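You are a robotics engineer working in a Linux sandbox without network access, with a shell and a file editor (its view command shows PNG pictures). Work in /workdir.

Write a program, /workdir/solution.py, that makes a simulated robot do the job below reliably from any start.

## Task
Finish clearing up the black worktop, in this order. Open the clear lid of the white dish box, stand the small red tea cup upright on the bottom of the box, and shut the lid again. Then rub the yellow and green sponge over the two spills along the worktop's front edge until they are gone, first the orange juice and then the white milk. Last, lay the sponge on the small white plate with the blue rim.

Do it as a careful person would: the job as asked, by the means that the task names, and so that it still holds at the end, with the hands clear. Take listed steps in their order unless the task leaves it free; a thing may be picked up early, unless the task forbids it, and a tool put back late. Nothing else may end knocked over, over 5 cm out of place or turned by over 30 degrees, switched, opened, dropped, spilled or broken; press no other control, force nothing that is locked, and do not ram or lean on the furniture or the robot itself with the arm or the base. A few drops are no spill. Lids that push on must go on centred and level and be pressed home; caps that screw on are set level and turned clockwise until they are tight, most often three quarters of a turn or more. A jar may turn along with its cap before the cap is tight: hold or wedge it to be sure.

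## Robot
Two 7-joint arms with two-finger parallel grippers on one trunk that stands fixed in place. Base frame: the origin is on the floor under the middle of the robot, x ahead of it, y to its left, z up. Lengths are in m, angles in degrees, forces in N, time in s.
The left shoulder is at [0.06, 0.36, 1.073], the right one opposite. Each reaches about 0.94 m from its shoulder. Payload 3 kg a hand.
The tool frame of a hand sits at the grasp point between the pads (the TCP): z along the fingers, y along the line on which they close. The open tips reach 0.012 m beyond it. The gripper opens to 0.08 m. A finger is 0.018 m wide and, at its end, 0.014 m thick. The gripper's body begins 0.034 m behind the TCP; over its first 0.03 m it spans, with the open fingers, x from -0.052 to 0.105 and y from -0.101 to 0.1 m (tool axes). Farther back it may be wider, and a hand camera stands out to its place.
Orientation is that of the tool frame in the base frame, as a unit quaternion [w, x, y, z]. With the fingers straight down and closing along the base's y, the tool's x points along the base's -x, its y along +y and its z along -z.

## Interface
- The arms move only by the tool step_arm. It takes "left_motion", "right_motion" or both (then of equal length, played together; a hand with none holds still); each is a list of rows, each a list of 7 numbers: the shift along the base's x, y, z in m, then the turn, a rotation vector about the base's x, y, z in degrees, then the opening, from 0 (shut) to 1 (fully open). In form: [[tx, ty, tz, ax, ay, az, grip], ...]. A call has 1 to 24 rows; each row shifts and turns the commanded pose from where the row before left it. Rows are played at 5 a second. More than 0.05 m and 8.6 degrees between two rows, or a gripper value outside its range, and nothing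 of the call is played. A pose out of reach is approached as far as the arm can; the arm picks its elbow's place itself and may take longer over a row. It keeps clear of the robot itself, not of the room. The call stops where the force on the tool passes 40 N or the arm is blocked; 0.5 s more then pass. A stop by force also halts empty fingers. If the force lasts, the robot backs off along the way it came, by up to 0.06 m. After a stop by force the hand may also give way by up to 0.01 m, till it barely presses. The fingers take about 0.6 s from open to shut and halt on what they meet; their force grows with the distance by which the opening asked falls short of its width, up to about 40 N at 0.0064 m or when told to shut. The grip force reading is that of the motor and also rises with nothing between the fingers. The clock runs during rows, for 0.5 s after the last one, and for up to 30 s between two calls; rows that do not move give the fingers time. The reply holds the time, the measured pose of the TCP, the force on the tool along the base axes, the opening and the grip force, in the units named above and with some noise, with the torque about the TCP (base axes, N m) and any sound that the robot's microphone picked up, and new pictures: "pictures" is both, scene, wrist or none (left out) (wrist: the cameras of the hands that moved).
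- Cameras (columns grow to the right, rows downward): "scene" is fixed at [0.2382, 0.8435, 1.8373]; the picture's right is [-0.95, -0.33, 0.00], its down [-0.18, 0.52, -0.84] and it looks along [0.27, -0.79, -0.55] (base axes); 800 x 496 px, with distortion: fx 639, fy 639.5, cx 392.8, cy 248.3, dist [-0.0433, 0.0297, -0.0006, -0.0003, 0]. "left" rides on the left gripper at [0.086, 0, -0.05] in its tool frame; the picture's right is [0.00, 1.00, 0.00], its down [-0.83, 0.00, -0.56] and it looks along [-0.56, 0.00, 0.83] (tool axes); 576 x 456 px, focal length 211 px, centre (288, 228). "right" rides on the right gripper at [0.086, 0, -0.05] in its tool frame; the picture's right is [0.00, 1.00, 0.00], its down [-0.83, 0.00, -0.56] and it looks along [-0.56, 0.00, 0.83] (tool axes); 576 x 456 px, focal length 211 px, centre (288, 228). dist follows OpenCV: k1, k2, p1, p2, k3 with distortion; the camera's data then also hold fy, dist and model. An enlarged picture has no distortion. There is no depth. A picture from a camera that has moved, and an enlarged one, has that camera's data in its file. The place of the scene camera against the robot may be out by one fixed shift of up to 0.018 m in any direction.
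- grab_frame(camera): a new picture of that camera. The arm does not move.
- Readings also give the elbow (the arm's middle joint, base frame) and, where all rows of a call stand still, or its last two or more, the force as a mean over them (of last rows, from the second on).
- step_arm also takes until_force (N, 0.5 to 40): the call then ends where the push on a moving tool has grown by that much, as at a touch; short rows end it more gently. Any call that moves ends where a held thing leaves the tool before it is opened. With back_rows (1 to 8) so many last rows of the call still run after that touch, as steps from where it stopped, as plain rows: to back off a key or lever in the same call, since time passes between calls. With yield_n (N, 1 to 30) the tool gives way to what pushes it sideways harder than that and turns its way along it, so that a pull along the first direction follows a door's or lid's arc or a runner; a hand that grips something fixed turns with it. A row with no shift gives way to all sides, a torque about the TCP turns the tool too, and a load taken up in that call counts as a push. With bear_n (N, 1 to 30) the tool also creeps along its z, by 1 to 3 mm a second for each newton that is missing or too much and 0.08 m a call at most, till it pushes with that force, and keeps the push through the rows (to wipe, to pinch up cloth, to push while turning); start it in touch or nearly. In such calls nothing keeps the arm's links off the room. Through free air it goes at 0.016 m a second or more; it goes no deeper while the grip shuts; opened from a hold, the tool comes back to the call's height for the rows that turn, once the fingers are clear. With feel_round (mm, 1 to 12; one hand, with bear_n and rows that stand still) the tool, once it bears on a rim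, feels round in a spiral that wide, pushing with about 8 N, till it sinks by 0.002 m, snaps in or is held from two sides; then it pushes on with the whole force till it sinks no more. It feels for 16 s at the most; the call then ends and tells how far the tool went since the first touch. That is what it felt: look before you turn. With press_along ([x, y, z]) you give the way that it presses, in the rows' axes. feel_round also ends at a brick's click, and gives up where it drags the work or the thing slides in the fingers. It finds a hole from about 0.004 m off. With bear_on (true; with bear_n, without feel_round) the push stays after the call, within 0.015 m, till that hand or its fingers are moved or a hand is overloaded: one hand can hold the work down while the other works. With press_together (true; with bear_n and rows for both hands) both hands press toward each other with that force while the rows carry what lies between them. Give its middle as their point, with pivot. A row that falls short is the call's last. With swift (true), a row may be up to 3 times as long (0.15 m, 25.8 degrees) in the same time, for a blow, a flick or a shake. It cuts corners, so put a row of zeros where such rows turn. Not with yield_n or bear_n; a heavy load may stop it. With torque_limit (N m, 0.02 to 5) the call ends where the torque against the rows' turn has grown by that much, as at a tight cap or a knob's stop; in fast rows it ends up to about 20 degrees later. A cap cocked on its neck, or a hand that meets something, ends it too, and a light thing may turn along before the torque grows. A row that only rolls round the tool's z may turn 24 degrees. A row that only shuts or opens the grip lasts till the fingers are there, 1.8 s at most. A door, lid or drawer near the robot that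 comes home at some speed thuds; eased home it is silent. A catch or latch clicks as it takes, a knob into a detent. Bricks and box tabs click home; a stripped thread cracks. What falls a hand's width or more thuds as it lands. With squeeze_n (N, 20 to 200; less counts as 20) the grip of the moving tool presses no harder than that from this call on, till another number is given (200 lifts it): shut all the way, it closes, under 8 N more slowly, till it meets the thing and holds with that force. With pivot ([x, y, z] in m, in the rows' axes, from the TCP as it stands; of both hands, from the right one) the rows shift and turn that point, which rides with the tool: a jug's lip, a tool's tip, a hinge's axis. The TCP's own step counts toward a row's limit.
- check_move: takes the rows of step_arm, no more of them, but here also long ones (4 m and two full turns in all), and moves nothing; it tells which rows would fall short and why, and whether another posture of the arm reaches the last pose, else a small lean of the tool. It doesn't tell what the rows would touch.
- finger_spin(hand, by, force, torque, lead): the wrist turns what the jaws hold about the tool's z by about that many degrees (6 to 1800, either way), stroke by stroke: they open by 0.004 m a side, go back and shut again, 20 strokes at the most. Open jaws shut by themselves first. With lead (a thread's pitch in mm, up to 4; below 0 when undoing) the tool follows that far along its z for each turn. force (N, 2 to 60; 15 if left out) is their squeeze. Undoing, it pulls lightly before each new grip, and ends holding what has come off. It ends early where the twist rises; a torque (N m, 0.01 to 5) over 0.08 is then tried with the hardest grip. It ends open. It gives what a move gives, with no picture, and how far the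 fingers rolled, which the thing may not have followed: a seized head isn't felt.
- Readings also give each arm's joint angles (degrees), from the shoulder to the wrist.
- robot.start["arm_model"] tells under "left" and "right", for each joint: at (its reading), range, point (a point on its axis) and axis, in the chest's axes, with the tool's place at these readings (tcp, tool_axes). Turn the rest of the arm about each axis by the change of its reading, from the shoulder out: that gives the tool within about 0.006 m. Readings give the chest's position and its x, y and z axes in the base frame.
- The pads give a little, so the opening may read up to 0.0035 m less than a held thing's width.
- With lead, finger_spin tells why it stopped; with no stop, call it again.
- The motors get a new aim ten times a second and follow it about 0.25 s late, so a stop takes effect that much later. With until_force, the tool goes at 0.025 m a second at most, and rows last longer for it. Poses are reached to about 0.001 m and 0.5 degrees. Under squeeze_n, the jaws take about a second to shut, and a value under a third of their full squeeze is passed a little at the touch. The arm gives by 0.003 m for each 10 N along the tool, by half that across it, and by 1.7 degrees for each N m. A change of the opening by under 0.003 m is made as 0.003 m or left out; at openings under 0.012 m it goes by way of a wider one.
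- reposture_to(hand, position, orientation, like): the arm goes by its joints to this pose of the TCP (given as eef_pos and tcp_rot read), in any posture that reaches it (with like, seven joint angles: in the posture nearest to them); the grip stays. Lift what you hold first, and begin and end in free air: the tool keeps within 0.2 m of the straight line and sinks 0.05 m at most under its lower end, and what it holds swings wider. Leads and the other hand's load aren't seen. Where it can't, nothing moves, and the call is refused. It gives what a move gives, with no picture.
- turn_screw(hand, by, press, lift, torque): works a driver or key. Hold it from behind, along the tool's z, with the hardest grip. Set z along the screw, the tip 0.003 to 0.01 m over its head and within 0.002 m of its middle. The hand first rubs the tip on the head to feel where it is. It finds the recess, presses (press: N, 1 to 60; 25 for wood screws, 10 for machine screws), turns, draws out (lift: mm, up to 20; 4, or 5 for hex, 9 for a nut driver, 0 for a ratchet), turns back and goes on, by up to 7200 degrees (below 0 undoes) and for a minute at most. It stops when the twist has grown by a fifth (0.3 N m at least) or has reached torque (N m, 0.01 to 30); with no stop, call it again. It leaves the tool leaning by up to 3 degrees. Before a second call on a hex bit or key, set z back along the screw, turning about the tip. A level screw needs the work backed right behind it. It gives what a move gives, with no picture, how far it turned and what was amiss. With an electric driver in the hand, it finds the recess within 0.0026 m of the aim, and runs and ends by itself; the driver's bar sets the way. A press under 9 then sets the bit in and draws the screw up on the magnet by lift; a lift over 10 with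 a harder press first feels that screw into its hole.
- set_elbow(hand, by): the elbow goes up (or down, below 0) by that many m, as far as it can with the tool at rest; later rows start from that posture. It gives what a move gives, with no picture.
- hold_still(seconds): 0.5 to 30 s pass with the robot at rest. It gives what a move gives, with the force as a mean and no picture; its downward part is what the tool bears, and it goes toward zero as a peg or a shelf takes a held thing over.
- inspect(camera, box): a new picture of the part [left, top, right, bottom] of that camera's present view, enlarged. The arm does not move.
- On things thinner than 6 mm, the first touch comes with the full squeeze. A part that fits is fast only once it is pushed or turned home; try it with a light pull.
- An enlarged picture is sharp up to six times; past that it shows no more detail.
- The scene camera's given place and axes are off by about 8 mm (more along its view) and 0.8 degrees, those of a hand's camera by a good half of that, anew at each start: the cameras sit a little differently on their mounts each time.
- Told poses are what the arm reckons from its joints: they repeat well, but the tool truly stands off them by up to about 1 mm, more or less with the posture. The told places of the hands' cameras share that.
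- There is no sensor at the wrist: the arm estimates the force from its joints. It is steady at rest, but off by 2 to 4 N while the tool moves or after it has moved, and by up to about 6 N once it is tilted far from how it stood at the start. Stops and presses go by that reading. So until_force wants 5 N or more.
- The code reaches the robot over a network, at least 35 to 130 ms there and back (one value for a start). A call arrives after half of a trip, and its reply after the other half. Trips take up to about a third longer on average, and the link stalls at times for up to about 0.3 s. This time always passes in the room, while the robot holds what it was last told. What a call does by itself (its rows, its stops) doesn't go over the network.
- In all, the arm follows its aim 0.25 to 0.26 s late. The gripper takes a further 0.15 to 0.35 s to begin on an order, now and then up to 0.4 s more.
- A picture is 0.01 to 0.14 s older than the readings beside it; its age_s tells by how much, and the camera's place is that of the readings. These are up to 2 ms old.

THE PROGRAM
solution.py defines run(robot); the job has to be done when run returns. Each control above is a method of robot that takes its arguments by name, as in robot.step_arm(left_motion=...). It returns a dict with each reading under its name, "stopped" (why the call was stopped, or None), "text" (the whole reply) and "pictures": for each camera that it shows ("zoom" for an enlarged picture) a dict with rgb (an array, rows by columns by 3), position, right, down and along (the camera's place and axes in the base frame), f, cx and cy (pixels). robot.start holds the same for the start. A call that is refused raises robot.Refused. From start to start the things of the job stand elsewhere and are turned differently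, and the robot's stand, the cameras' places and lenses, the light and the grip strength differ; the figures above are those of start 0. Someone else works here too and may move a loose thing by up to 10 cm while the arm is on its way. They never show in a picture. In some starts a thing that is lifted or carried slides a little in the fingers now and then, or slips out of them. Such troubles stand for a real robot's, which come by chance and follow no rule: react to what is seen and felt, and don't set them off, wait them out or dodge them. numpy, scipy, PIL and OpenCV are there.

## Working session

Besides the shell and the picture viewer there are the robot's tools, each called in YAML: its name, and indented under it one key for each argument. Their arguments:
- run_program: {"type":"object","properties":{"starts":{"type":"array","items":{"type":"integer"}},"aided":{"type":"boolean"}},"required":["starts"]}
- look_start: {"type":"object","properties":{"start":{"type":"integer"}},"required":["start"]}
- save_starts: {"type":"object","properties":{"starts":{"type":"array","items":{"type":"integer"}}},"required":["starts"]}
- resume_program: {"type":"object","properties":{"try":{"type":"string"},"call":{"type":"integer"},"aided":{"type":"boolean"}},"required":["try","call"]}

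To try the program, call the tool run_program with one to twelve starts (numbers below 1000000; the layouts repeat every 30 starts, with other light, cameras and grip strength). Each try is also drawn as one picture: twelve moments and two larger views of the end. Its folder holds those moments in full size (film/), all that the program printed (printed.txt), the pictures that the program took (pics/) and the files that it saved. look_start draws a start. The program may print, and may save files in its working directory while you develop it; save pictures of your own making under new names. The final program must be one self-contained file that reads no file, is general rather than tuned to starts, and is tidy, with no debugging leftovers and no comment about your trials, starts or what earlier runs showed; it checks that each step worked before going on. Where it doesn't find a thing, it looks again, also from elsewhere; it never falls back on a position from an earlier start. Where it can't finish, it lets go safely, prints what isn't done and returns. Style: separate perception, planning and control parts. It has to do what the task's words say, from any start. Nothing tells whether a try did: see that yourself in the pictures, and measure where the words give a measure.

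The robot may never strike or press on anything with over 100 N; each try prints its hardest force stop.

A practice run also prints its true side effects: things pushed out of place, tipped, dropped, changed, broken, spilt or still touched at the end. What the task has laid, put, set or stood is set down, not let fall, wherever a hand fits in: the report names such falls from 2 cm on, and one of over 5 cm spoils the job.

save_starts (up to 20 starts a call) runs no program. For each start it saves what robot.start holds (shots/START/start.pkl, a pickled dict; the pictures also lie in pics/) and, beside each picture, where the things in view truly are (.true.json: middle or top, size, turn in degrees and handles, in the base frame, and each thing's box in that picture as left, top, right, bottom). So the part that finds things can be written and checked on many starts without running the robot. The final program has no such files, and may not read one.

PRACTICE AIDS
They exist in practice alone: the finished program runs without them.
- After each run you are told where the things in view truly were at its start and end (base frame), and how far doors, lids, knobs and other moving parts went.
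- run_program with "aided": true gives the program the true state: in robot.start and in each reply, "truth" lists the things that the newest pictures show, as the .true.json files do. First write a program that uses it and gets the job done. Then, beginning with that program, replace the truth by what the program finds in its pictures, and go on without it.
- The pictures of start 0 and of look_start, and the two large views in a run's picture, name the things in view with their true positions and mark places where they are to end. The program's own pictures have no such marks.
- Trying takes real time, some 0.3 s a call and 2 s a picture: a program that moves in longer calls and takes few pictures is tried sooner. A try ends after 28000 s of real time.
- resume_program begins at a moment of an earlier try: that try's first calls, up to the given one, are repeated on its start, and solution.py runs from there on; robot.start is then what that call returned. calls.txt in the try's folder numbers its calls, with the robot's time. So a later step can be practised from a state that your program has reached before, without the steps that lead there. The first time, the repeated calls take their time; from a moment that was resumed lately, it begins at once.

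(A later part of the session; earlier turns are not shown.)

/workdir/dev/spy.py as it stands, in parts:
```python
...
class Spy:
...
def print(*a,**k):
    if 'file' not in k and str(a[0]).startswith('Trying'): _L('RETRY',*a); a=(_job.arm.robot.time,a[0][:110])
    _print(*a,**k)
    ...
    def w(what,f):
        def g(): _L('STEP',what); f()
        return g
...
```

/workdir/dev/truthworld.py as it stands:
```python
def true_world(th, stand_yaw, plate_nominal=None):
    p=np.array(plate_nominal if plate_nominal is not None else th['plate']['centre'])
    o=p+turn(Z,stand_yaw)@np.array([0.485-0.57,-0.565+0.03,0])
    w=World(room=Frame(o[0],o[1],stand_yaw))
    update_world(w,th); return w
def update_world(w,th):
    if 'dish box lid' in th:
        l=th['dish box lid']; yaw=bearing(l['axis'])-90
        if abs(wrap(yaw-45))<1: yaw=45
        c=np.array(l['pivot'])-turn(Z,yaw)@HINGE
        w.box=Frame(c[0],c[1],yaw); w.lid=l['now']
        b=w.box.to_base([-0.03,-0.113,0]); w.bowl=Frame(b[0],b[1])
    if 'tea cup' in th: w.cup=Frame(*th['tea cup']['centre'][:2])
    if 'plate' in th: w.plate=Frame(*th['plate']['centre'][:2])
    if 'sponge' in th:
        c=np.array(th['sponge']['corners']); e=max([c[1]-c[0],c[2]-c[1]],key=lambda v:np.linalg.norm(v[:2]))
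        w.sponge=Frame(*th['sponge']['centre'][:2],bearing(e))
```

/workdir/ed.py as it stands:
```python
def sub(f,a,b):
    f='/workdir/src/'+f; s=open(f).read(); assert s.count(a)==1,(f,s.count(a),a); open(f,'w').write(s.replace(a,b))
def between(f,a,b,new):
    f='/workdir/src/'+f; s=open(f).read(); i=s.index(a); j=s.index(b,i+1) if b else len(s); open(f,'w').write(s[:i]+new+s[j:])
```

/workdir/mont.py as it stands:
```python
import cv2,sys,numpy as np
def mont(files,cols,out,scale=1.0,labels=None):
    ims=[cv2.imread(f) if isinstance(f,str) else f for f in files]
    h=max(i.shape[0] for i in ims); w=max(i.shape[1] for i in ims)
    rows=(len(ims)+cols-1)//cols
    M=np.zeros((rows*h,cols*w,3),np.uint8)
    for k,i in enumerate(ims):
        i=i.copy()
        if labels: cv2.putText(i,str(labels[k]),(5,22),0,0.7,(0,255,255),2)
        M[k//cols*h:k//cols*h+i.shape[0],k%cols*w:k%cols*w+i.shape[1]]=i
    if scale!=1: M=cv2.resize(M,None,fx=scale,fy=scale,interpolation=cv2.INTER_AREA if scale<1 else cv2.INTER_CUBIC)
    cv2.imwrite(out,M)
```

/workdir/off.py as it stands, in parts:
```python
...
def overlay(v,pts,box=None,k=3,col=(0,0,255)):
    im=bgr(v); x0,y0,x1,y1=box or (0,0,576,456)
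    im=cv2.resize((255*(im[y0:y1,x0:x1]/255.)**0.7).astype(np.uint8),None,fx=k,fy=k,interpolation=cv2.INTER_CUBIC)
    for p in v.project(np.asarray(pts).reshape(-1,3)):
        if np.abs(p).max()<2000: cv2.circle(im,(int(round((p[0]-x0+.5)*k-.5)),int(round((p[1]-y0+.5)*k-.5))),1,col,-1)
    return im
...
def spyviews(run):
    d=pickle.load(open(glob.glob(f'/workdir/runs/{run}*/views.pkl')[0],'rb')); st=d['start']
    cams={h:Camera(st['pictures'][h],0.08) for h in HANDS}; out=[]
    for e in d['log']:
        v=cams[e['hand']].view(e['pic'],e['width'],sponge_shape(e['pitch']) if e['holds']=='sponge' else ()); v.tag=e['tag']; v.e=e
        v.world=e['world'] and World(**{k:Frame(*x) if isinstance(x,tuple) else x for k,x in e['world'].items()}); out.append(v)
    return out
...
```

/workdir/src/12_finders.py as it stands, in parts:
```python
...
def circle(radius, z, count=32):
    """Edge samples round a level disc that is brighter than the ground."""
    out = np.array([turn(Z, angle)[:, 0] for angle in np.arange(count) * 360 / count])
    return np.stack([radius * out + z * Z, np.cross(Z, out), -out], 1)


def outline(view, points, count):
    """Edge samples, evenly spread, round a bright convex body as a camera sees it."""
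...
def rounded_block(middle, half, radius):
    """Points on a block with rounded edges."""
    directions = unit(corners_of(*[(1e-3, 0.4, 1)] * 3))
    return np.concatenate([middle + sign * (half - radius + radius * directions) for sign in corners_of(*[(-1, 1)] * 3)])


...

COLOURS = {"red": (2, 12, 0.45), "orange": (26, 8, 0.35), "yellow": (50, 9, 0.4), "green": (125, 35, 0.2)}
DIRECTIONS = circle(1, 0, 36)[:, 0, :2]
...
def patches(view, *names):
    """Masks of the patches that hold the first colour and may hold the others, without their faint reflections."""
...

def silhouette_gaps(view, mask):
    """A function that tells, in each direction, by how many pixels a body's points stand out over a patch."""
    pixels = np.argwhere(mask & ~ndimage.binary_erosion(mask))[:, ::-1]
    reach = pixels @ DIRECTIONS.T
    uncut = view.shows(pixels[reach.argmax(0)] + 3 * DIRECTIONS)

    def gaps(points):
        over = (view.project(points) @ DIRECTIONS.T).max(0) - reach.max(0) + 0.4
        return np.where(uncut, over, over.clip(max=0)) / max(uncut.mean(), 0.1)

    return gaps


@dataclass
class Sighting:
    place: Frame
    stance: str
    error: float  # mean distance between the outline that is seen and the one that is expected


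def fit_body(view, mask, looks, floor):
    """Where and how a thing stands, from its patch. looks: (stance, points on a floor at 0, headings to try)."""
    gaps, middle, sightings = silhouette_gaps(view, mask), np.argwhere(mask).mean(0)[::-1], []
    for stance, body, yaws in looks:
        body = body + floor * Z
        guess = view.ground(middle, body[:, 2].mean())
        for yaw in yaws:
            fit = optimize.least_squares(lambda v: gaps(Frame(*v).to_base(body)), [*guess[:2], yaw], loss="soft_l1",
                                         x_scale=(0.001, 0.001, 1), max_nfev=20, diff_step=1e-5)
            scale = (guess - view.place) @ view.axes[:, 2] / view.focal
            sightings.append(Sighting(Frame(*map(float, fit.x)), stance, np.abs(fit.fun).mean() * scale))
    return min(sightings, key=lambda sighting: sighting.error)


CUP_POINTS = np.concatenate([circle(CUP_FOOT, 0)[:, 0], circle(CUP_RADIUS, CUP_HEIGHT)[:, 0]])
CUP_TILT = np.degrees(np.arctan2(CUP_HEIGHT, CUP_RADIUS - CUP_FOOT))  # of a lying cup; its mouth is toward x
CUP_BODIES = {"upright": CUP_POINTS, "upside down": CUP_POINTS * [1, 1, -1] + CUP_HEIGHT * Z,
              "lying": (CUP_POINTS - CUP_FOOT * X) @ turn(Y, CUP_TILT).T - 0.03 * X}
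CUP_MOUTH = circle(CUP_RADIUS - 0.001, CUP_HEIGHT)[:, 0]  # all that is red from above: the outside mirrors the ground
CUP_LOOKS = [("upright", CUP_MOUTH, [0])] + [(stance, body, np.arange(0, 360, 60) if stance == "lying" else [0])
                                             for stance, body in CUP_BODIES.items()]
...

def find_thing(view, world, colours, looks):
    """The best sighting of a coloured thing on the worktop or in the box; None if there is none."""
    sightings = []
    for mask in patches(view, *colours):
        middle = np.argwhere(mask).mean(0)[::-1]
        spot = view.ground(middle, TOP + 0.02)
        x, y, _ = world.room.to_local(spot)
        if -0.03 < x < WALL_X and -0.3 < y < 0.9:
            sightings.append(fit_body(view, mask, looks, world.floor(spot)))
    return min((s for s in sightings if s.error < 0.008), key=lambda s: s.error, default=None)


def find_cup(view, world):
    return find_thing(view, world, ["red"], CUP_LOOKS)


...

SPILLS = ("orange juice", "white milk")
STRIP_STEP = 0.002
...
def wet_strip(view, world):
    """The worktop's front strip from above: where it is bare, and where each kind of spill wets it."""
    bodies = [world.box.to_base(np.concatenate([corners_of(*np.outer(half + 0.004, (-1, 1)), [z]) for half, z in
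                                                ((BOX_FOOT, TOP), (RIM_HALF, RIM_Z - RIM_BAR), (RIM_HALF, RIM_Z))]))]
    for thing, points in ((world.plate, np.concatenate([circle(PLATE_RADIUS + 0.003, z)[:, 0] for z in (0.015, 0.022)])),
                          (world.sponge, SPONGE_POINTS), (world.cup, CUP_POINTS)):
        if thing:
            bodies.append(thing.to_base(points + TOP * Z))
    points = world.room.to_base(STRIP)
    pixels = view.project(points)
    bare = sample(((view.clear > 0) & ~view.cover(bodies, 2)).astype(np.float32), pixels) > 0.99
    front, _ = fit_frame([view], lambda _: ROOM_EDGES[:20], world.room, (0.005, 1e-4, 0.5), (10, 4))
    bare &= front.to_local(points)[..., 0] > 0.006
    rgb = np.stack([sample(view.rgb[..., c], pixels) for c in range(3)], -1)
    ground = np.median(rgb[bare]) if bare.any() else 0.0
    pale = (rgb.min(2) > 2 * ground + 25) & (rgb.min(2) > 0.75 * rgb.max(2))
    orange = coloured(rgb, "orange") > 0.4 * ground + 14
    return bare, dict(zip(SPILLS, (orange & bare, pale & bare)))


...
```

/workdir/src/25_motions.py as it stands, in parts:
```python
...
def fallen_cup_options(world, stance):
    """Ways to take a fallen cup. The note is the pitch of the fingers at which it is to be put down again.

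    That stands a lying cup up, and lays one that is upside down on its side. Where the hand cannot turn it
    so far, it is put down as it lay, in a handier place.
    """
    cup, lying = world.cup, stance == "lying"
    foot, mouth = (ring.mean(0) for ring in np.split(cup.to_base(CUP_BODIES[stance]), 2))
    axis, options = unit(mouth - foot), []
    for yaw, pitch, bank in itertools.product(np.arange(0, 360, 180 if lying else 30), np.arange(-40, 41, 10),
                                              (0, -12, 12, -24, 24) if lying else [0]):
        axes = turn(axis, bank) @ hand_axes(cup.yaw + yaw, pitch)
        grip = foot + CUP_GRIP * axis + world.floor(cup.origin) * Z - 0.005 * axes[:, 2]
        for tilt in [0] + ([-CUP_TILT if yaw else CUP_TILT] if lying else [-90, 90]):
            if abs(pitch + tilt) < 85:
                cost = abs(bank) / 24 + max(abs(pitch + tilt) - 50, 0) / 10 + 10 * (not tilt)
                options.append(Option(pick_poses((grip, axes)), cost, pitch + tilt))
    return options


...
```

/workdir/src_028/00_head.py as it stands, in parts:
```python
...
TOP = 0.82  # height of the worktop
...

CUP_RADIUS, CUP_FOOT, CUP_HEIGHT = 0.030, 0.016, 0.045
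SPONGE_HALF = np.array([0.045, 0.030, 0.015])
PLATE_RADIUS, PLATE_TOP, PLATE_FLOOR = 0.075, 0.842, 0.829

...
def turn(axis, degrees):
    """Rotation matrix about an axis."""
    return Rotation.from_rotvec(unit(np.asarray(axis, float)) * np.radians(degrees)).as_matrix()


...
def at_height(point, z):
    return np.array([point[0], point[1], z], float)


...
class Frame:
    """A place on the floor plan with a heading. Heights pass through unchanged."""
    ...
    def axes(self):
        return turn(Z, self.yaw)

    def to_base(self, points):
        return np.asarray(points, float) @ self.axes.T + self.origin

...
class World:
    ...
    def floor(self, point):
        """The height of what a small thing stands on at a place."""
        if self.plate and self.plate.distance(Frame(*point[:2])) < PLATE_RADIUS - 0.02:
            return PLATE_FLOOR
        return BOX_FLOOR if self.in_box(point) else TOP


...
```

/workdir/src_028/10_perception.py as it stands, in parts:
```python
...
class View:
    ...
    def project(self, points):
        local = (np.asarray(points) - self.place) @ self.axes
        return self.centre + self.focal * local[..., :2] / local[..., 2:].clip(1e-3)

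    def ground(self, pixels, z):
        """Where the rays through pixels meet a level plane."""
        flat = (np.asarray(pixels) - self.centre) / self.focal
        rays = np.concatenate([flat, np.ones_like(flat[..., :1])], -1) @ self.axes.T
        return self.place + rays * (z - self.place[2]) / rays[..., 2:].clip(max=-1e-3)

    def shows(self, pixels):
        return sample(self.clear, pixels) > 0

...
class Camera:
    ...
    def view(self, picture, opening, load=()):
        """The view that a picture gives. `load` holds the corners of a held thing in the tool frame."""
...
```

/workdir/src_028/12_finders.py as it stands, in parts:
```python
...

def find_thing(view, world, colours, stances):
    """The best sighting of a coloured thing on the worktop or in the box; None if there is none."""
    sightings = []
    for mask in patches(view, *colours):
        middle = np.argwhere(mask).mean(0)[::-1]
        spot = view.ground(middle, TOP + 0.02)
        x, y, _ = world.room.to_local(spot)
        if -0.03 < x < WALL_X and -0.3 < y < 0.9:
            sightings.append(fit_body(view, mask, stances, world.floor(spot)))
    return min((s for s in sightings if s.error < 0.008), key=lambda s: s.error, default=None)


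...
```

```bash
cd /workdir; grep -c RETRY runs/02[4-8]*/log.txt | grep -v ":0"; grep -h "moved" runs/*/printed.txt | sort | uniq -c | head; grep -l "moved" runs/*/printed.txt; ls runs | sed 's/_start/ /' | awk '{a[$1]=a[$1]" "$2} END{for(k in a) print k,a[k]}' | sort
cat > t24.py <<'EOF'
from off import *
ims=[]
for run,idx in (('029_start4',(6,9,10)),('029_start5',(6,8)),('029_start1',(8,))):
    V=spyviews(run)
    for i in idx:
        v=V[i]; w=v.world; s=find_cup(v,w); print(run,i,v.tag,s,v.e['truth']['tea cup'])
        ims.append(overlay(v,s.place.to_base(CUP_BODIES[s.stance]+w.floor(s.place.origin)*Z),None,1,(0,255,0)))
cv2.imwrite('v/a.png',np.concatenate([np.concatenate(ims[:3],1),np.concatenate(ims[3:],1)],0))
EOF
python3 t24.py
```

```text
runs/025_start41/log.txt:1
runs/025_start43/log.txt:6
runs/026_start103/log.txt:3
runs/026_start110/log.txt:1
runs/026_start111/log.txt:6
runs/026_start112/log.txt:2
runs/026_start116/log.txt:6
runs/028_start145/log.txt:3
runs/028_start158/log.txt:1
      1 113.8 Trying again, as the cup has moved.
      1 138.2 Trying again, as the cup has moved.
      1 138.3 retry: the sponge has moved
      1 159.3 Trying again, as the cup has moved.
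      1 20.6 retry: the box has moved
      1 57.9 Trying again, as the cup has moved.
      1 57.9 retry: the cup has moved
      1 59.4 Trying again, as the cup has moved.
      1 65.5 Trying again, as the cup has moved.
      1 89.8 Trying again, as the cup has moved.
runs/022_start13/printed.txt
runs/023_start10/printed.txt
runs/023_start6/printed.txt
runs/026_start110/printed.txt
runs/029_start3/printed.txt
runs/029_start4/printed.txt
runs/029_start5/printed.txt
003  0
004  0
005  0
006  0
007  0
008  7
009  20
010  20
011  12
012  10
013  10
014  10
015  10
016  10
017  12
018  12 13 17 3
019  3
020  13
021  13 17 3
022  13
023  1 10 2 4 5 6 7 8
024  13
025  37 40 41 42 43 44 45 46 48 49
026  103 110 111 112 113 114 116 117 118 119
027  120 121 122 123 124 125 126 127 128 133 134 135
028  145 158
029  0 1 2 3 4 5
029_start4 6 confirm<take Sighting(place=Frame(x=0.491606059699283, y=-0.2310362936074612, yaw=3.3512644820763393), stance='lying', error=np.float64(0.0018228496768147911)) {'name': 'tea cup', 'centre': [0.513, -0.23, 0.842], 'size': [0.06, 0.06, 0.045], 'yaw': -87.0, 'tilt': 0, 'foot_top_z': [0.82, 0.865]}
029_start4 9 confirm<take Sighting(place=Frame(x=0.5118156567395721, y=-0.22907916646627596, yaw=13.827682724574176), stance='upright', error=np.float64(0.0009265880574322784)) {'name': 'tea cup', 'centre': [0.513, -0.23, 0.842], 'size': [0.06, 0.06, 0.045], 'yaw': -87.0, 'tilt': 0, 'foot_top_z': [0.82, 0.865]}
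029_start4 10 confirm<take Sighting(place=Frame(x=0.40632465014796354, y=-0.20083123718979293, yaw=-453.1305941155978), stance='upright', error=np.float64(-0.2687994951128996)) {'name': 'tea cup', 'centre': [0.513, -0.23, 0.842], 'size': [0.06, 0.06, 0.045], 'yaw': -87.0, 'tilt': 0, 'foot_top_z': [0.82, 0.865]}
029_start5 6 confirm<take Sighting(place=Frame(x=0.5364944701135085, y=-0.35393304630428, yaw=13.60710624882093), stance='upright', error=np.float64(0.0030806025344946625)) {'name': 'tea cup', 'centre': [0.525, -0.351, 0.847], 'size': [0.06, 0.06, 0.045], 'yaw': -95.0, 'tilt': 23, 'foot_top_z': [0.812, 0.883]}
029_start5 8 look<seek Sighting(place=Frame(x=0.48308518575727694, y=-0.35160074595219715, yaw=175.68071817728944), stance='lying', error=np.float64(0.0005177051187652443)) {'name': 'tea cup', 'centre': [0.496, -0.353, 0.842], 'size': [0.06, 0.06, 0.045], 'yaw': -91.0, 'tilt': 74, 'foot_top_z': [0.802, 0.882]}
029_start1 8 look<seek Sighting(place=Frame(x=0.7533981666558286, y=-0.2500447157114033, yaw=34.71781351388047), stance='upright', error=np.float64(0.0027126756912955277)) {'name': 'tea cup', 'centre': [0.76, -0.252, 0.847], 'size': [0.06, 0.06, 0.045], 'yaw': -74.0, 'tilt': 77, 'foot_top_z': [0.804, 0.89]}
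```

View /workdir/v/a.png

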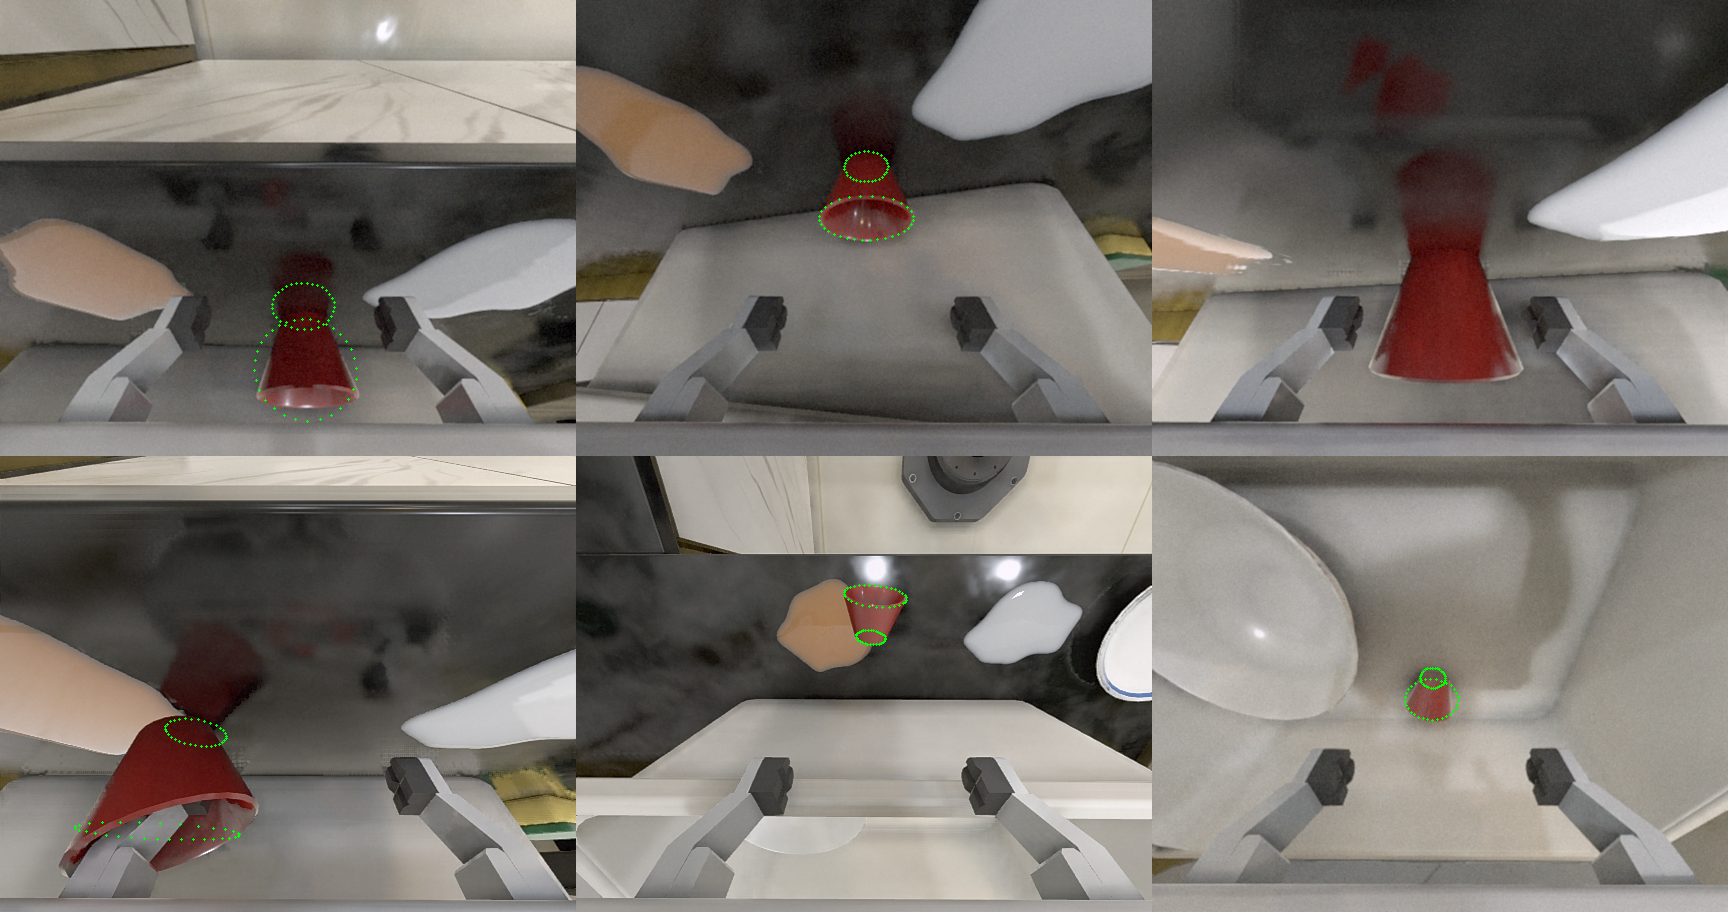

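```bash
cd /workdir; cat > t25.py <<'EOF'
from off import *
ims=[]
for run,idx in (('029_start1',(7,8,)),('029_start5',(8,9,10))):
    V=spyviews(run)
    for i in idx:
        v=V[i]; w=v.world
        for mask in patches(v,'red'):
            mid=np.argwhere(mask).mean(0)[::-1]; spot=v.ground(mid,TOP+0.02)
            if mask.sum()<300: continue
            print(run,i,v.tag,mask.sum(),v.place,[(l[0],round(fit_body(v,mask,[l],w.floor(spot)).error*1000,1)) for l in CUP_LOOKS])
            x,y=mid.astype(int); r=int(np.sqrt(mask.sum())*1.0); box=(max(x-r,0),max(y-r,0),max(x-r,0)+2*r,max(y-r,0)+2*r)
            s=fit_body(v,mask,CUP_LOOKS[3:],w.floor(spot)); k=380/(2*r)
            im=overlay(v,s.place.to_base(CUP_BODIES['lying']+w.floor(spot)*Z),box,k,(0,255,0))
            m=cv2.resize(mask[box[1]:box[3],box[0]:box[2]].astype(np.uint8),im.shape[1::-1],interpolation=cv2.INTER_NEAREST)
            cv2.drawContours(im,cv2.findContours(m,cv2.RETR_LIST,cv2.CHAIN_APPROX_NONE)[0],-1,(255,0,0),1)
            ims.append(cv2.resize(im,(380,380)))
cv2.imwrite('v/a.png',np.concatenate(ims,1))
EOF
python3 t25.py
```

```text
029_start1 7 look<stow_cup 677 [ 0.572 -0.28   1.17 ] [('upright', np.float64(2.6)), ('upright', np.float64(4.9)), ('upside down', np.float64(3.6)), ('lying', np.float64(4.2))]
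029_start1 8 look<seek 1423 [ 0.597 -0.241  1.051] [('upright', np.float64(2.7)), ('upright', np.float64(4.3)), ('upside down', np.float64(3.2)), ('lying', np.float64(2.8))]
029_start5 8 look<seek 2634 [ 0.47  -0.361  1.068] [('upright', np.float64(2.5)), ('upright', np.float64(3.4)), ('upside down', np.float64(3.8)), ('lying', np.float64(0.5))]
029_start5 9 look<seek 2172 [ 0.418 -0.359  1.065] [('upright', np.float64(2.0)), ('upright', np.float64(2.4)), ('upside down', np.float64(3.1)), ('lying', np.float64(0.4))]
029_start5 10 confirm<take 4963 [ 0.388 -0.353  0.961] [('upright', np.float64(1.5)), ('upright', np.float64(3.4)), ('upside down', np.float64(3.2)), ('lying', np.float64(0.5))]
```

View /workdir/v/a.png

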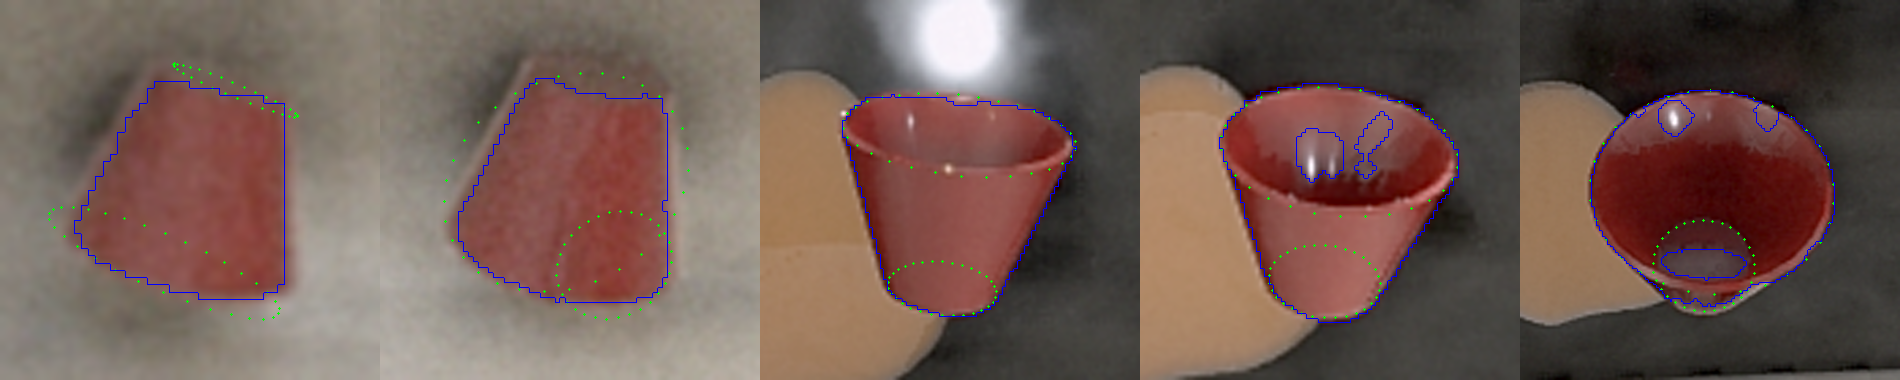

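```bash
cd /workdir; python3 - <<'EOF'
from ed import *
f='12_finders.py'
between(f,'def silhouette_gaps','def find_thing','''def silhouette_gaps(view, mask):
    """A function that tells, in each direction, by how many pixels a patch misses a body's least or most outline."""
    pixels = np.argwhere(mask & ~ndimage.binary_erosion(mask))[:, ::-1]
    reach = pixels @ DIRECTIONS.T
    uncut = view.shows(pixels[reach.argmax(0)] + 3 * DIRECTIONS)

    def gaps(*bodies):
        least, most = ((view.project(points) @ DIRECTIONS.T).max(0) - reach.max(0) + 0.4 for points in bodies)
        return (least.clip(min=0) * uncut + most.clip(max=0)) / max(uncut.mean(), 0.1)

    return gaps


@dataclass
class Stance:
    """How a thing may stand on a floor at height 0. Its coloured patch covers `least` and lies within `most`."""
    name: str
    least: np.ndarray
    most: np.ndarray
    headings: tuple = (0,)  # from which to begin a fit


@dataclass
class Sighting:
    place: Frame
    stance: str
    error: float  # mean distance between the outline that is seen and the one that is expected


def fit_body(view, mask, stances, floor):
    """Where and how a thing stands, from its patch."""
    gaps, sightings = silhouette_gaps(view, mask), []
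    guess = view.ground(np.argwhere(mask).mean(0)[::-1], floor + 0.015)
    for stance in stances:
        bodies = stance.least + floor * Z, stance.most + floor * Z
        for heading in stance.headings:
            fit = optimize.least_squares(lambda v: gaps(*map(Frame(*v).to_base, bodies)), [*guess[:2], heading],
                                         loss="soft_l1", x_scale=(0.001, 0.001, 1), max_nfev=25, diff_step=1e-5)
            scale = max((at_height(fit.x, floor + 0.015) - view.place) @ view.axes[:, 2], 0.05) / view.focal
            sightings.append(Sighting(Frame(*map(float, fit.x)), stance.name, np.abs(fit.fun).mean() * scale))
    return min(sightings, key=lambda sighting: sighting.error)


def cup_points(stance, less=0.0):
    """The cup's foot and then its mouth, each as a ring of points. A lying cup has its mouth toward x."""
    rings = np.concatenate([circle(CUP_FOOT - less, less)[:, 0], circle(CUP_RADIUS - less, CUP_HEIGHT)[:, 0]])
    if stance == "lying":
        return (rings - CUP_FOOT * X) @ turn(Y, CUP_TILT).T - 0.02 * X
    return rings if stance == "upright" else rings * [1, 1, -1] + CUP_HEIGHT * Z


def with_mirror_image(points):
    return np.concatenate([points, points * [1, 1, -1]])


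# The worktop mirrors the cup, and the cup's glossy outside mirrors the ground: from above, only its mouth is red.
CUP_STANCES = [
    Stance("upright", np.split(cup_points("upright", 0.001), 2)[1], with_mirror_image(cup_points("upright"))),
    Stance("upside down", cup_points("upside down", 0.0015), cup_points("upside down")),
    Stance("lying", cup_points("lying", 0.0015), cup_points("lying"), tuple(range(0, 360, 45))),
]
SPONGE_POINTS = rounded_block((SPONGE_HALF[2] + 0.001) * Z, SPONGE_HALF + 0.0015, 0.003)
SPONGE_STANCES = [Stance("flat", SPONGE_POINTS, SPONGE_POINTS, (0, 45, 90, 135))]


''')
sub(f,"def find_thing(view, world, colours, looks):","def find_thing(view, world, colours, stances):")
sub(f,"fit_body(view, mask, looks, world.floor(spot))","fit_body(view, mask, stances, world.floor(spot))")
between(f,'def find_cup','SPILLS = ','''def find_cup(view, world, stance=None):
    return find_thing(view, world, ["red"], [known for known in CUP_STANCES if stance in (None, known.name)])


def find_sponge(view, world):
    return (find_thing(view, world, ["green", "yellow"], SPONGE_STANCES)
            or find_thing(view, world, ["yellow", "green"], SPONGE_STANCES))


''')
sub(f,'(world.cup, CUP_POINTS)','(world.cup, cup_points("upright"))')
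sub('25_motions.py','CUP_BODIES[stance]','cup_points(stance)')
sub('00_head.py','''CUP_RADIUS, CUP_FOOT, CUP_HEIGHT = 0.030, 0.016, 0.045
''','''CUP_RADIUS, CUP_FOOT, CUP_HEIGHT = 0.030, 0.016, 0.045
CUP_TILT = float(np.degrees(np.arctan2(CUP_HEIGHT, CUP_RADIUS - CUP_FOOT)))  # when it lies on its side
''')
EOF
cat > t26.py <<'EOF'
from off import *
import sys
COLOURS['red']=(2,13,float(sys.argv[1]))
runs=sorted(sum([glob.glob(f'runs/{r}*') for r in sys.argv[2:]],[]))
for run in runs:
    V=spyviews(run.split('/')[1]); last=None
    for i,v in enumerate(V):
        w=v.world
        if not w or v.e['holds']=='cup' or w.lid<60: continue
        if v.tag.split('<')[0] in ('survey','sight_tab','swing_lid') or v.tag in('look<take_cup','look<stow_cup'): continue
        e=[find_cup(v,w,s.name) for s in CUP_STANCES]; t=v.e['truth'].get('tea cup')
        ref=t['centre'] if t else (w.cup.origin if w.cup else None)
        ts=0 if not t or t['tilt']<40 else 2 if t['tilt']<120 else 1
        err=np.array([x.error*1000 if x else 9.9 for x in e])
        print(run[5:8],run[14:],i,v.tag[:14].ljust(14),'z',round(v.place[2],2),'true',ts,err.round(1),'WRONG' if err.argmin()!=ts else '','off',e[ts] and ref is not None and ((e[ts].place.origin-ref)[:2]*1000).round(0))
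EOF
python3 t26.py 0.25 029 028 027_start12[0-3]
```

```text
027 120 4 look<seek      z 1.08 true 0 [0.3 6.1 2.7]  off [-8.  2.]
027 120 5 confirm<take_c z 0.97 true 0 [0.  3.8 1.8]  off [-0. -1.]
027 120 6 confirm<take_c z 0.89 true 0 [0.8 5.4 2.8]  off [-1. -1.]
027 120 8 stow_cup<persi z 1.09 true 0 [0.1 2.7 1.4]  off [1. 2.]
027 121 4 look<seek      z 1.07 true 0 [0.1 5.1 2.1]  off [-3.  4.]
027 121 5 confirm<take_c z 0.97 true 0 [0.  3.9 1.6]  off [-0.  0.]
027 121 6 confirm<take_c z 0.89 true 0 [0.8 6.4 3.5]  off [-0. -1.]
027 121 8 stow_cup<persi z 1.08 true 0 [0.  2.5 1.3]  off [1. 1.]
027 122 4 look<seek      z 1.07 true 0 [0.2 5.5 2.4]  off [3. 0.]
027 122 5 confirm<take_c z 0.97 true 0 [0.1 4.  1.9]  off [ 0. -0.]
027 122 6 confirm<take_c z 0.89 true 0 [0.6 6.  3. ]  off [3. 0.]
027 122 8 stow_cup<persi z 1.08 true 0 [0.1 2.7 1.3]  off [-1. -2.]
027 123 4 look<seek      z 1.07 true 0 [0.1 5.4 2.3]  off [-5.  4.]
027 123 5 confirm<take_c z 0.97 true 0 [0.1 4.  1.8]  off [ 0. -0.]
027 123 6 confirm<take_c z 0.89 true 0 [1.3 6.2 3.8]  off [1. 1.]
027 123 8 stow_cup<persi z 1.09 true 0 [0.  2.9 1.5]  off [-1.  1.]
028 145 6 look<seek      z 1.07 true 0 [0.3 6.1 2.8]  off [-5.  3.]
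028 145 7 confirm<close_ z 0.97 true 0 [0.  4.1 1.8]  off [ 0. -0.]
028 145 8 confirm<close_ z 0.89 true 0 [0.5 6.2 3.2]  off [ 3. -0.]
028 145 9 look<seek      z 1.05 true 0 [0.1 2.7 1.3]  off [-2. -3.]
028 145 11 look<seek      z 1.05 true 0 [0.  2.7 1.3]  off [-9.  1.]
028 158 4 look<seek      z 1.08 true 0 [0.1 5.6 2.4]  off [-3. -3.]
028 158 5 confirm<close_ z 0.97 true 0 [0.  3.7 1.7]  off [-2.  0.]
028 158 6 confirm<close_ z 0.89 true 0 [1.8 4.4 2.5]  off [3. 2.]
028 158 7 look<seek      z 1.06 true 0 [0.3 2.5 1.3]  off [ 3. -8.]
028 158 9 look<seek      z 1.03 true 0 [0.  5.8 2.4]  off [-6. -5.]
029 0 4 look<seek      z 1.07 true 0 [0.2 5.5 2.3]  off [ 1. -0.]
029 0 5 confirm<take   z 0.97 true 0 [0.  4.  1.8]  off [1. 0.]
029 0 6 confirm<take   z 0.89 true 0 [0.5 6.1 3. ]  off [2. 1.]
029 0 8 look<seek      z 1.07 true 0 [0.1 5.4 2.3]  off [ 1. -0.]
029 0 9 confirm<take   z 0.97 true 0 [0.  3.9 1.8]  off [1. 0.]
029 0 10 confirm<take   z 0.89 true 0 [0.4 6.2 3. ]  off [2. 0.]
029 0 11 look<seek      z 1.05 true 0 [0.1 2.8 1.4]  off [ 1. -1.]
029 1 4 look<seek      z 1.07 true 0 [0.2 5.6 2.4]  off [-0.  1.]
029 1 5 confirm<take   z 0.97 true 0 [0.  4.  1.8]  off [-1.  1.]
029 1 6 confirm<take   z 0.89 true 0 [0.8 5.8 3.2]  off [-1. -0.]
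029 1 8 look<seek      z 1.05 true 2 [1.3 2.2 0.7]  off [16.  3.]
029 2 4 look<seek      z 1.07 true 0 [0.1 4.9 2.1]  off [-1. -0.]
029 2 5 confirm<take   z 0.97 true 0 [0.  3.8 1.6]  off [-2.  0.]
029 2 6 confirm<take   z 0.89 true 0 [1.  5.3 2.6]  off [0. 1.]
029 2 8 look<seek      z 1.05 true 0 [0.1 2.7 1.3]  off [-2. -0.]
029 3 4 look<seek      z 1.07 true 0 [0.2 5.2 2.3]  off [-0.  2.]
029 3 5 confirm<take   z 0.97 true 0 [0.1 4.6 1.7]  off [-0.  2.]
029 3 7 look<seek      z 1.07 true 0 [0.  4.8 1.9]  off [1. 1.]
029 3 8 confirm<take   z 0.95 true 0 [0.  4.  1.6]  off [1. 1.]
029 3 9 confirm<take   z 0.88 true 0 [0.6 6.7 3.6]  off [6. 4.]
029 3 11 look<seek      z 1.07 true 0 [0.  4.4 1.8]  off [-0.  1.]
029 3 12 confirm<take   z 0.97 true 0 [0.  3.7 1.6]  off [0. 1.]
029 3 13 confirm<take   z 0.89 true 0 [0.7 6.8 3.5]  off [1. 2.]
029 3 14 look<seek      z 1.05 true 0 [0.2 2.9 1.5]  off [-1.  1.]
029 4 4 look<seek      z 1.07 true 0 [0.2 5.5 2.4]  off [1. 1.]
029 4 5 confirm<take   z 0.97 true 0 [0.  4.  1.7]  off [-0.  1.]
029 4 6 confirm<take   z 0.89 true 0 [0.  8.  1.1]  off [6. 1.]
029 4 8 look<seek      z 1.07 true 0 [0.2 4.1 1.9]  off [1. 2.]
029 4 9 confirm<take   z 0.93 true 0 [0.  4.5 1.8]  off [1. 0.]
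029 4 10 confirm<take   z 0.85 true 0 [0.2 3.5 2.3]  off [ 6. -1.]
029 4 12 look<seek      z 1.07 true 0 [0.1 3.  1.4]  off [1. 1.]
029 4 13 confirm<take   z 0.93 true 0 [0.  4.6 1.8]  off [0. 1.]
029 4 14 confirm<take   z 0.85 true 0 [0.3 3.7 2.2]  off [ 6. -1.]
029 4 16 look<seek      z 1.07 true 0 [0.1 3.1 1.4]  off [2. 1.]
029 4 17 confirm<take   z 0.93 true 0 [0.  4.5 1.8]  off [1. 0.]
029 4 18 confirm<take   z 0.85 true 0 [0.2 3.8 2.1]  off [ 6. -1.]
029 4 20 look<seek      z 1.07 true 0 [0.2 3.1 1.4]  off [1. 1.]
029 4 21 confirm<take   z 0.93 true 0 [0.  4.4 1.7]  off [0. 1.]
029 4 22 confirm<take   z 0.85 true 0 [0.3 3.6 2.4]  off [ 6. -1.]
029 4 24 look<seek      z 1.07 true 0 [0.1 3.  1.3]  off [1. 1.]
029 4 25 confirm<take   z 0.93 true 0 [0.  4.5 1.8]  off [-0.  1.]
029 4 26 confirm<take   z 0.85 true 0 [0.3 3.4 5.3]  off [ 6. -1.]
029 5 4 look<seek      z 1.07 true 0 [0.1 5.2 2.2]  off [-1. -0.]
029 5 5 confirm<take   z 0.95 true 0 [0.  4.  1.5]  off [-1. -0.]
029 5 6 confirm<take   z 0.87 true 0 [3.7 9.9 5.3]  off [1. 0.]
029 5 8 look<seek      z 1.07 true 2 [2.6 3.9 0.1]  off [-3.  0.]
029 5 9 look<seek      z 1.07 true 2 [1.6 3.2 0.1]  off [-3.  1.]
029 5 10 confirm<take   z 0.96 true 2 [1.5 2.3 0.1]  off [-2. -0.]
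029 5 11 look<seek      z 1.07 true 0 [0.  4.7 1.9]  off [-0. -0.]
029 5 12 confirm<take   z 0.97 true 0 [0.  3.9 1.6]  off [-1.  0.]
029 5 13 confirm<take   z 0.89 true 0 [0.8 5.8 3.1]  off [ 4. -0.]
029 5 14 look<seek      z 1.05 true 0 [0.2 2.7 1.3]  off [-1. -1.]
```

```bash
cd /workdir; sed -i 's/"red": (2, 12, 0.45)/"red": (2, 13, 0.25)/' src/12_finders.py; cat > t25.py <<'EOF'
from off import *
ims=[]
for run,idx in (('029_start1',(7,8,)),):
    V=spyviews(run)
    for i in idx:
        v=V[i]; w=v.world
        for mask in patches(v,'red'):
            mid=np.argwhere(mask).mean(0)[::-1]; spot=v.ground(mid,TOP+0.02)
            if mask.sum()<300: continue
            print(run,i,v.tag,mask.sum(),v.place,v.e['truth']['tea cup'])
            for h in range(0,360,45): print('   ',h,fit_body(v,mask,[replace(CUP_STANCES[2],headings=(h,))],w.floor(spot)))
            x,y=mid.astype(int); r=int(np.sqrt(mask.sum())*1.0); box=(max(x-r,0),max(y-r,0),max(x-r,0)+2*r,max(y-r,0)+2*r)
            s=fit_body(v,mask,CUP_STANCES[2:],w.floor(spot)); k=380/(2*r)
            im=overlay(v,s.place.to_base(cup_points('lying')+w.floor(spot)*Z),box,k,(0,255,0))
            m=cv2.resize(mask[box[1]:box[3],box[0]:box[2]].astype(np.uint8),im.shape[1::-1],interpolation=cv2.INTER_NEAREST)
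            cv2.drawContours(im,cv2.findContours(m,cv2.RETR_LIST,cv2.CHAIN_APPROX_NONE)[0],-1,(255,0,0),1)
            ims.append(cv2.resize(im,(380,380)))
cv2.imwrite('v/a.png',np.concatenate(ims,1))
EOF
python3 t25.py
```

```text
029_start1 7 look<stow_cup 783 [ 0.572 -0.28   1.17 ] {'name': 'tea cup', 'centre': [0.76, -0.252, 0.847], 'size': [0.06, 0.06, 0.045], 'yaw': -74.0, 'tilt': 77, 'foot_top_z': [0.804, 0.89]}
    0 Sighting(place=Frame(x=0.763533017145028, y=-0.2503541037333621, yaw=-12.590577234085924), stance='lying', error=np.float64(0.0008585133879537807))
    45 Sighting(place=Frame(x=0.7635330205829602, y=-0.2503540914849967, yaw=-12.590790420076667), stance='lying', error=np.float64(0.0008585106208881605))
    90 Sighting(place=Frame(x=0.766381072845048, y=-0.2531260535906318, yaw=110.23852695497388), stance='lying', error=np.float64(0.0017804382892968836))
    135 Sighting(place=Frame(x=0.7681017325451159, y=-0.25357385358713747, yaw=129.27329050681797), stance='lying', error=np.float64(0.0017775148542678641))
    180 Sighting(place=Frame(x=0.7712182143153513, y=-0.2474855020161262, yaw=210.52368696805556), stance='lying', error=np.float64(0.0012087543625023615))
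    225 Sighting(place=Frame(x=0.7712179245142464, y=-0.2474852986079201, yaw=210.5258551934323), stance='lying', error=np.float64(0.0012087885555750687))
    270 Sighting(place=Frame(x=0.7712181958820278, y=-0.24748548899969813, yaw=210.5238246051369), stance='lying', error=np.float64(0.0012087565359979989))
    315 Sighting(place=Frame(x=0.76353300910604, y=-0.25035413177770843, yaw=347.40993925077873), stance='lying', error=np.float64(0.0008585200707658265))
029_start1 8 look<seek 1549 [ 0.597 -0.241  1.051] {'name': 'tea cup', 'centre': [0.76, -0.252, 0.847], 'size': [0.06, 0.06, 0.045], 'yaw': -74.0, 'tilt': 77, 'foot_top_z': [0.804, 0.89]}
    0 Sighting(place=Frame(x=0.765645637651089, y=-0.2510535422313892, yaw=-15.802613823213635), stance='lying', error=np.float64(0.0010772803278611947))
    45 Sighting(place=Frame(x=0.7680612253527337, y=-0.25333694881282565, yaw=47.400770921982456), stance='lying', error=np.float64(0.003352707289441123))
    90 Sighting(place=Frame(x=0.7730090475299738, y=-0.2566725912308525, yaw=134.78080756613252), stance='lying', error=np.float64(0.0010658168896921629))
    135 Sighting(place=Frame(x=0.7730090210213354, y=-0.2566724597694706, yaw=134.78086502916972), stance='lying', error=np.float64(0.0010657993309483214))
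    180 Sighting(place=Frame(x=0.7763023791444768, y=-0.248785891972051, yaw=201.5336882809761), stance='lying', error=np.float64(0.0006633833251344437))
    225 Sighting(place=Frame(x=0.7763024013897111, y=-0.248785932166632, yaw=201.53392490226236), stance='lying', error=np.float64(0.0006633852866130756))
    270 Sighting(place=Frame(x=0.7763022559435783, y=-0.248785796714297, yaw=201.5351871254166), stance='lying', error=np.float64(0.0006633880776203318))
    315 Sighting(place=Frame(x=0.7656456584391295, y=-0.25105352584591234, yaw=344.19724079030175), stance='lying', error=np.float64(0.0010772784991810148))
```

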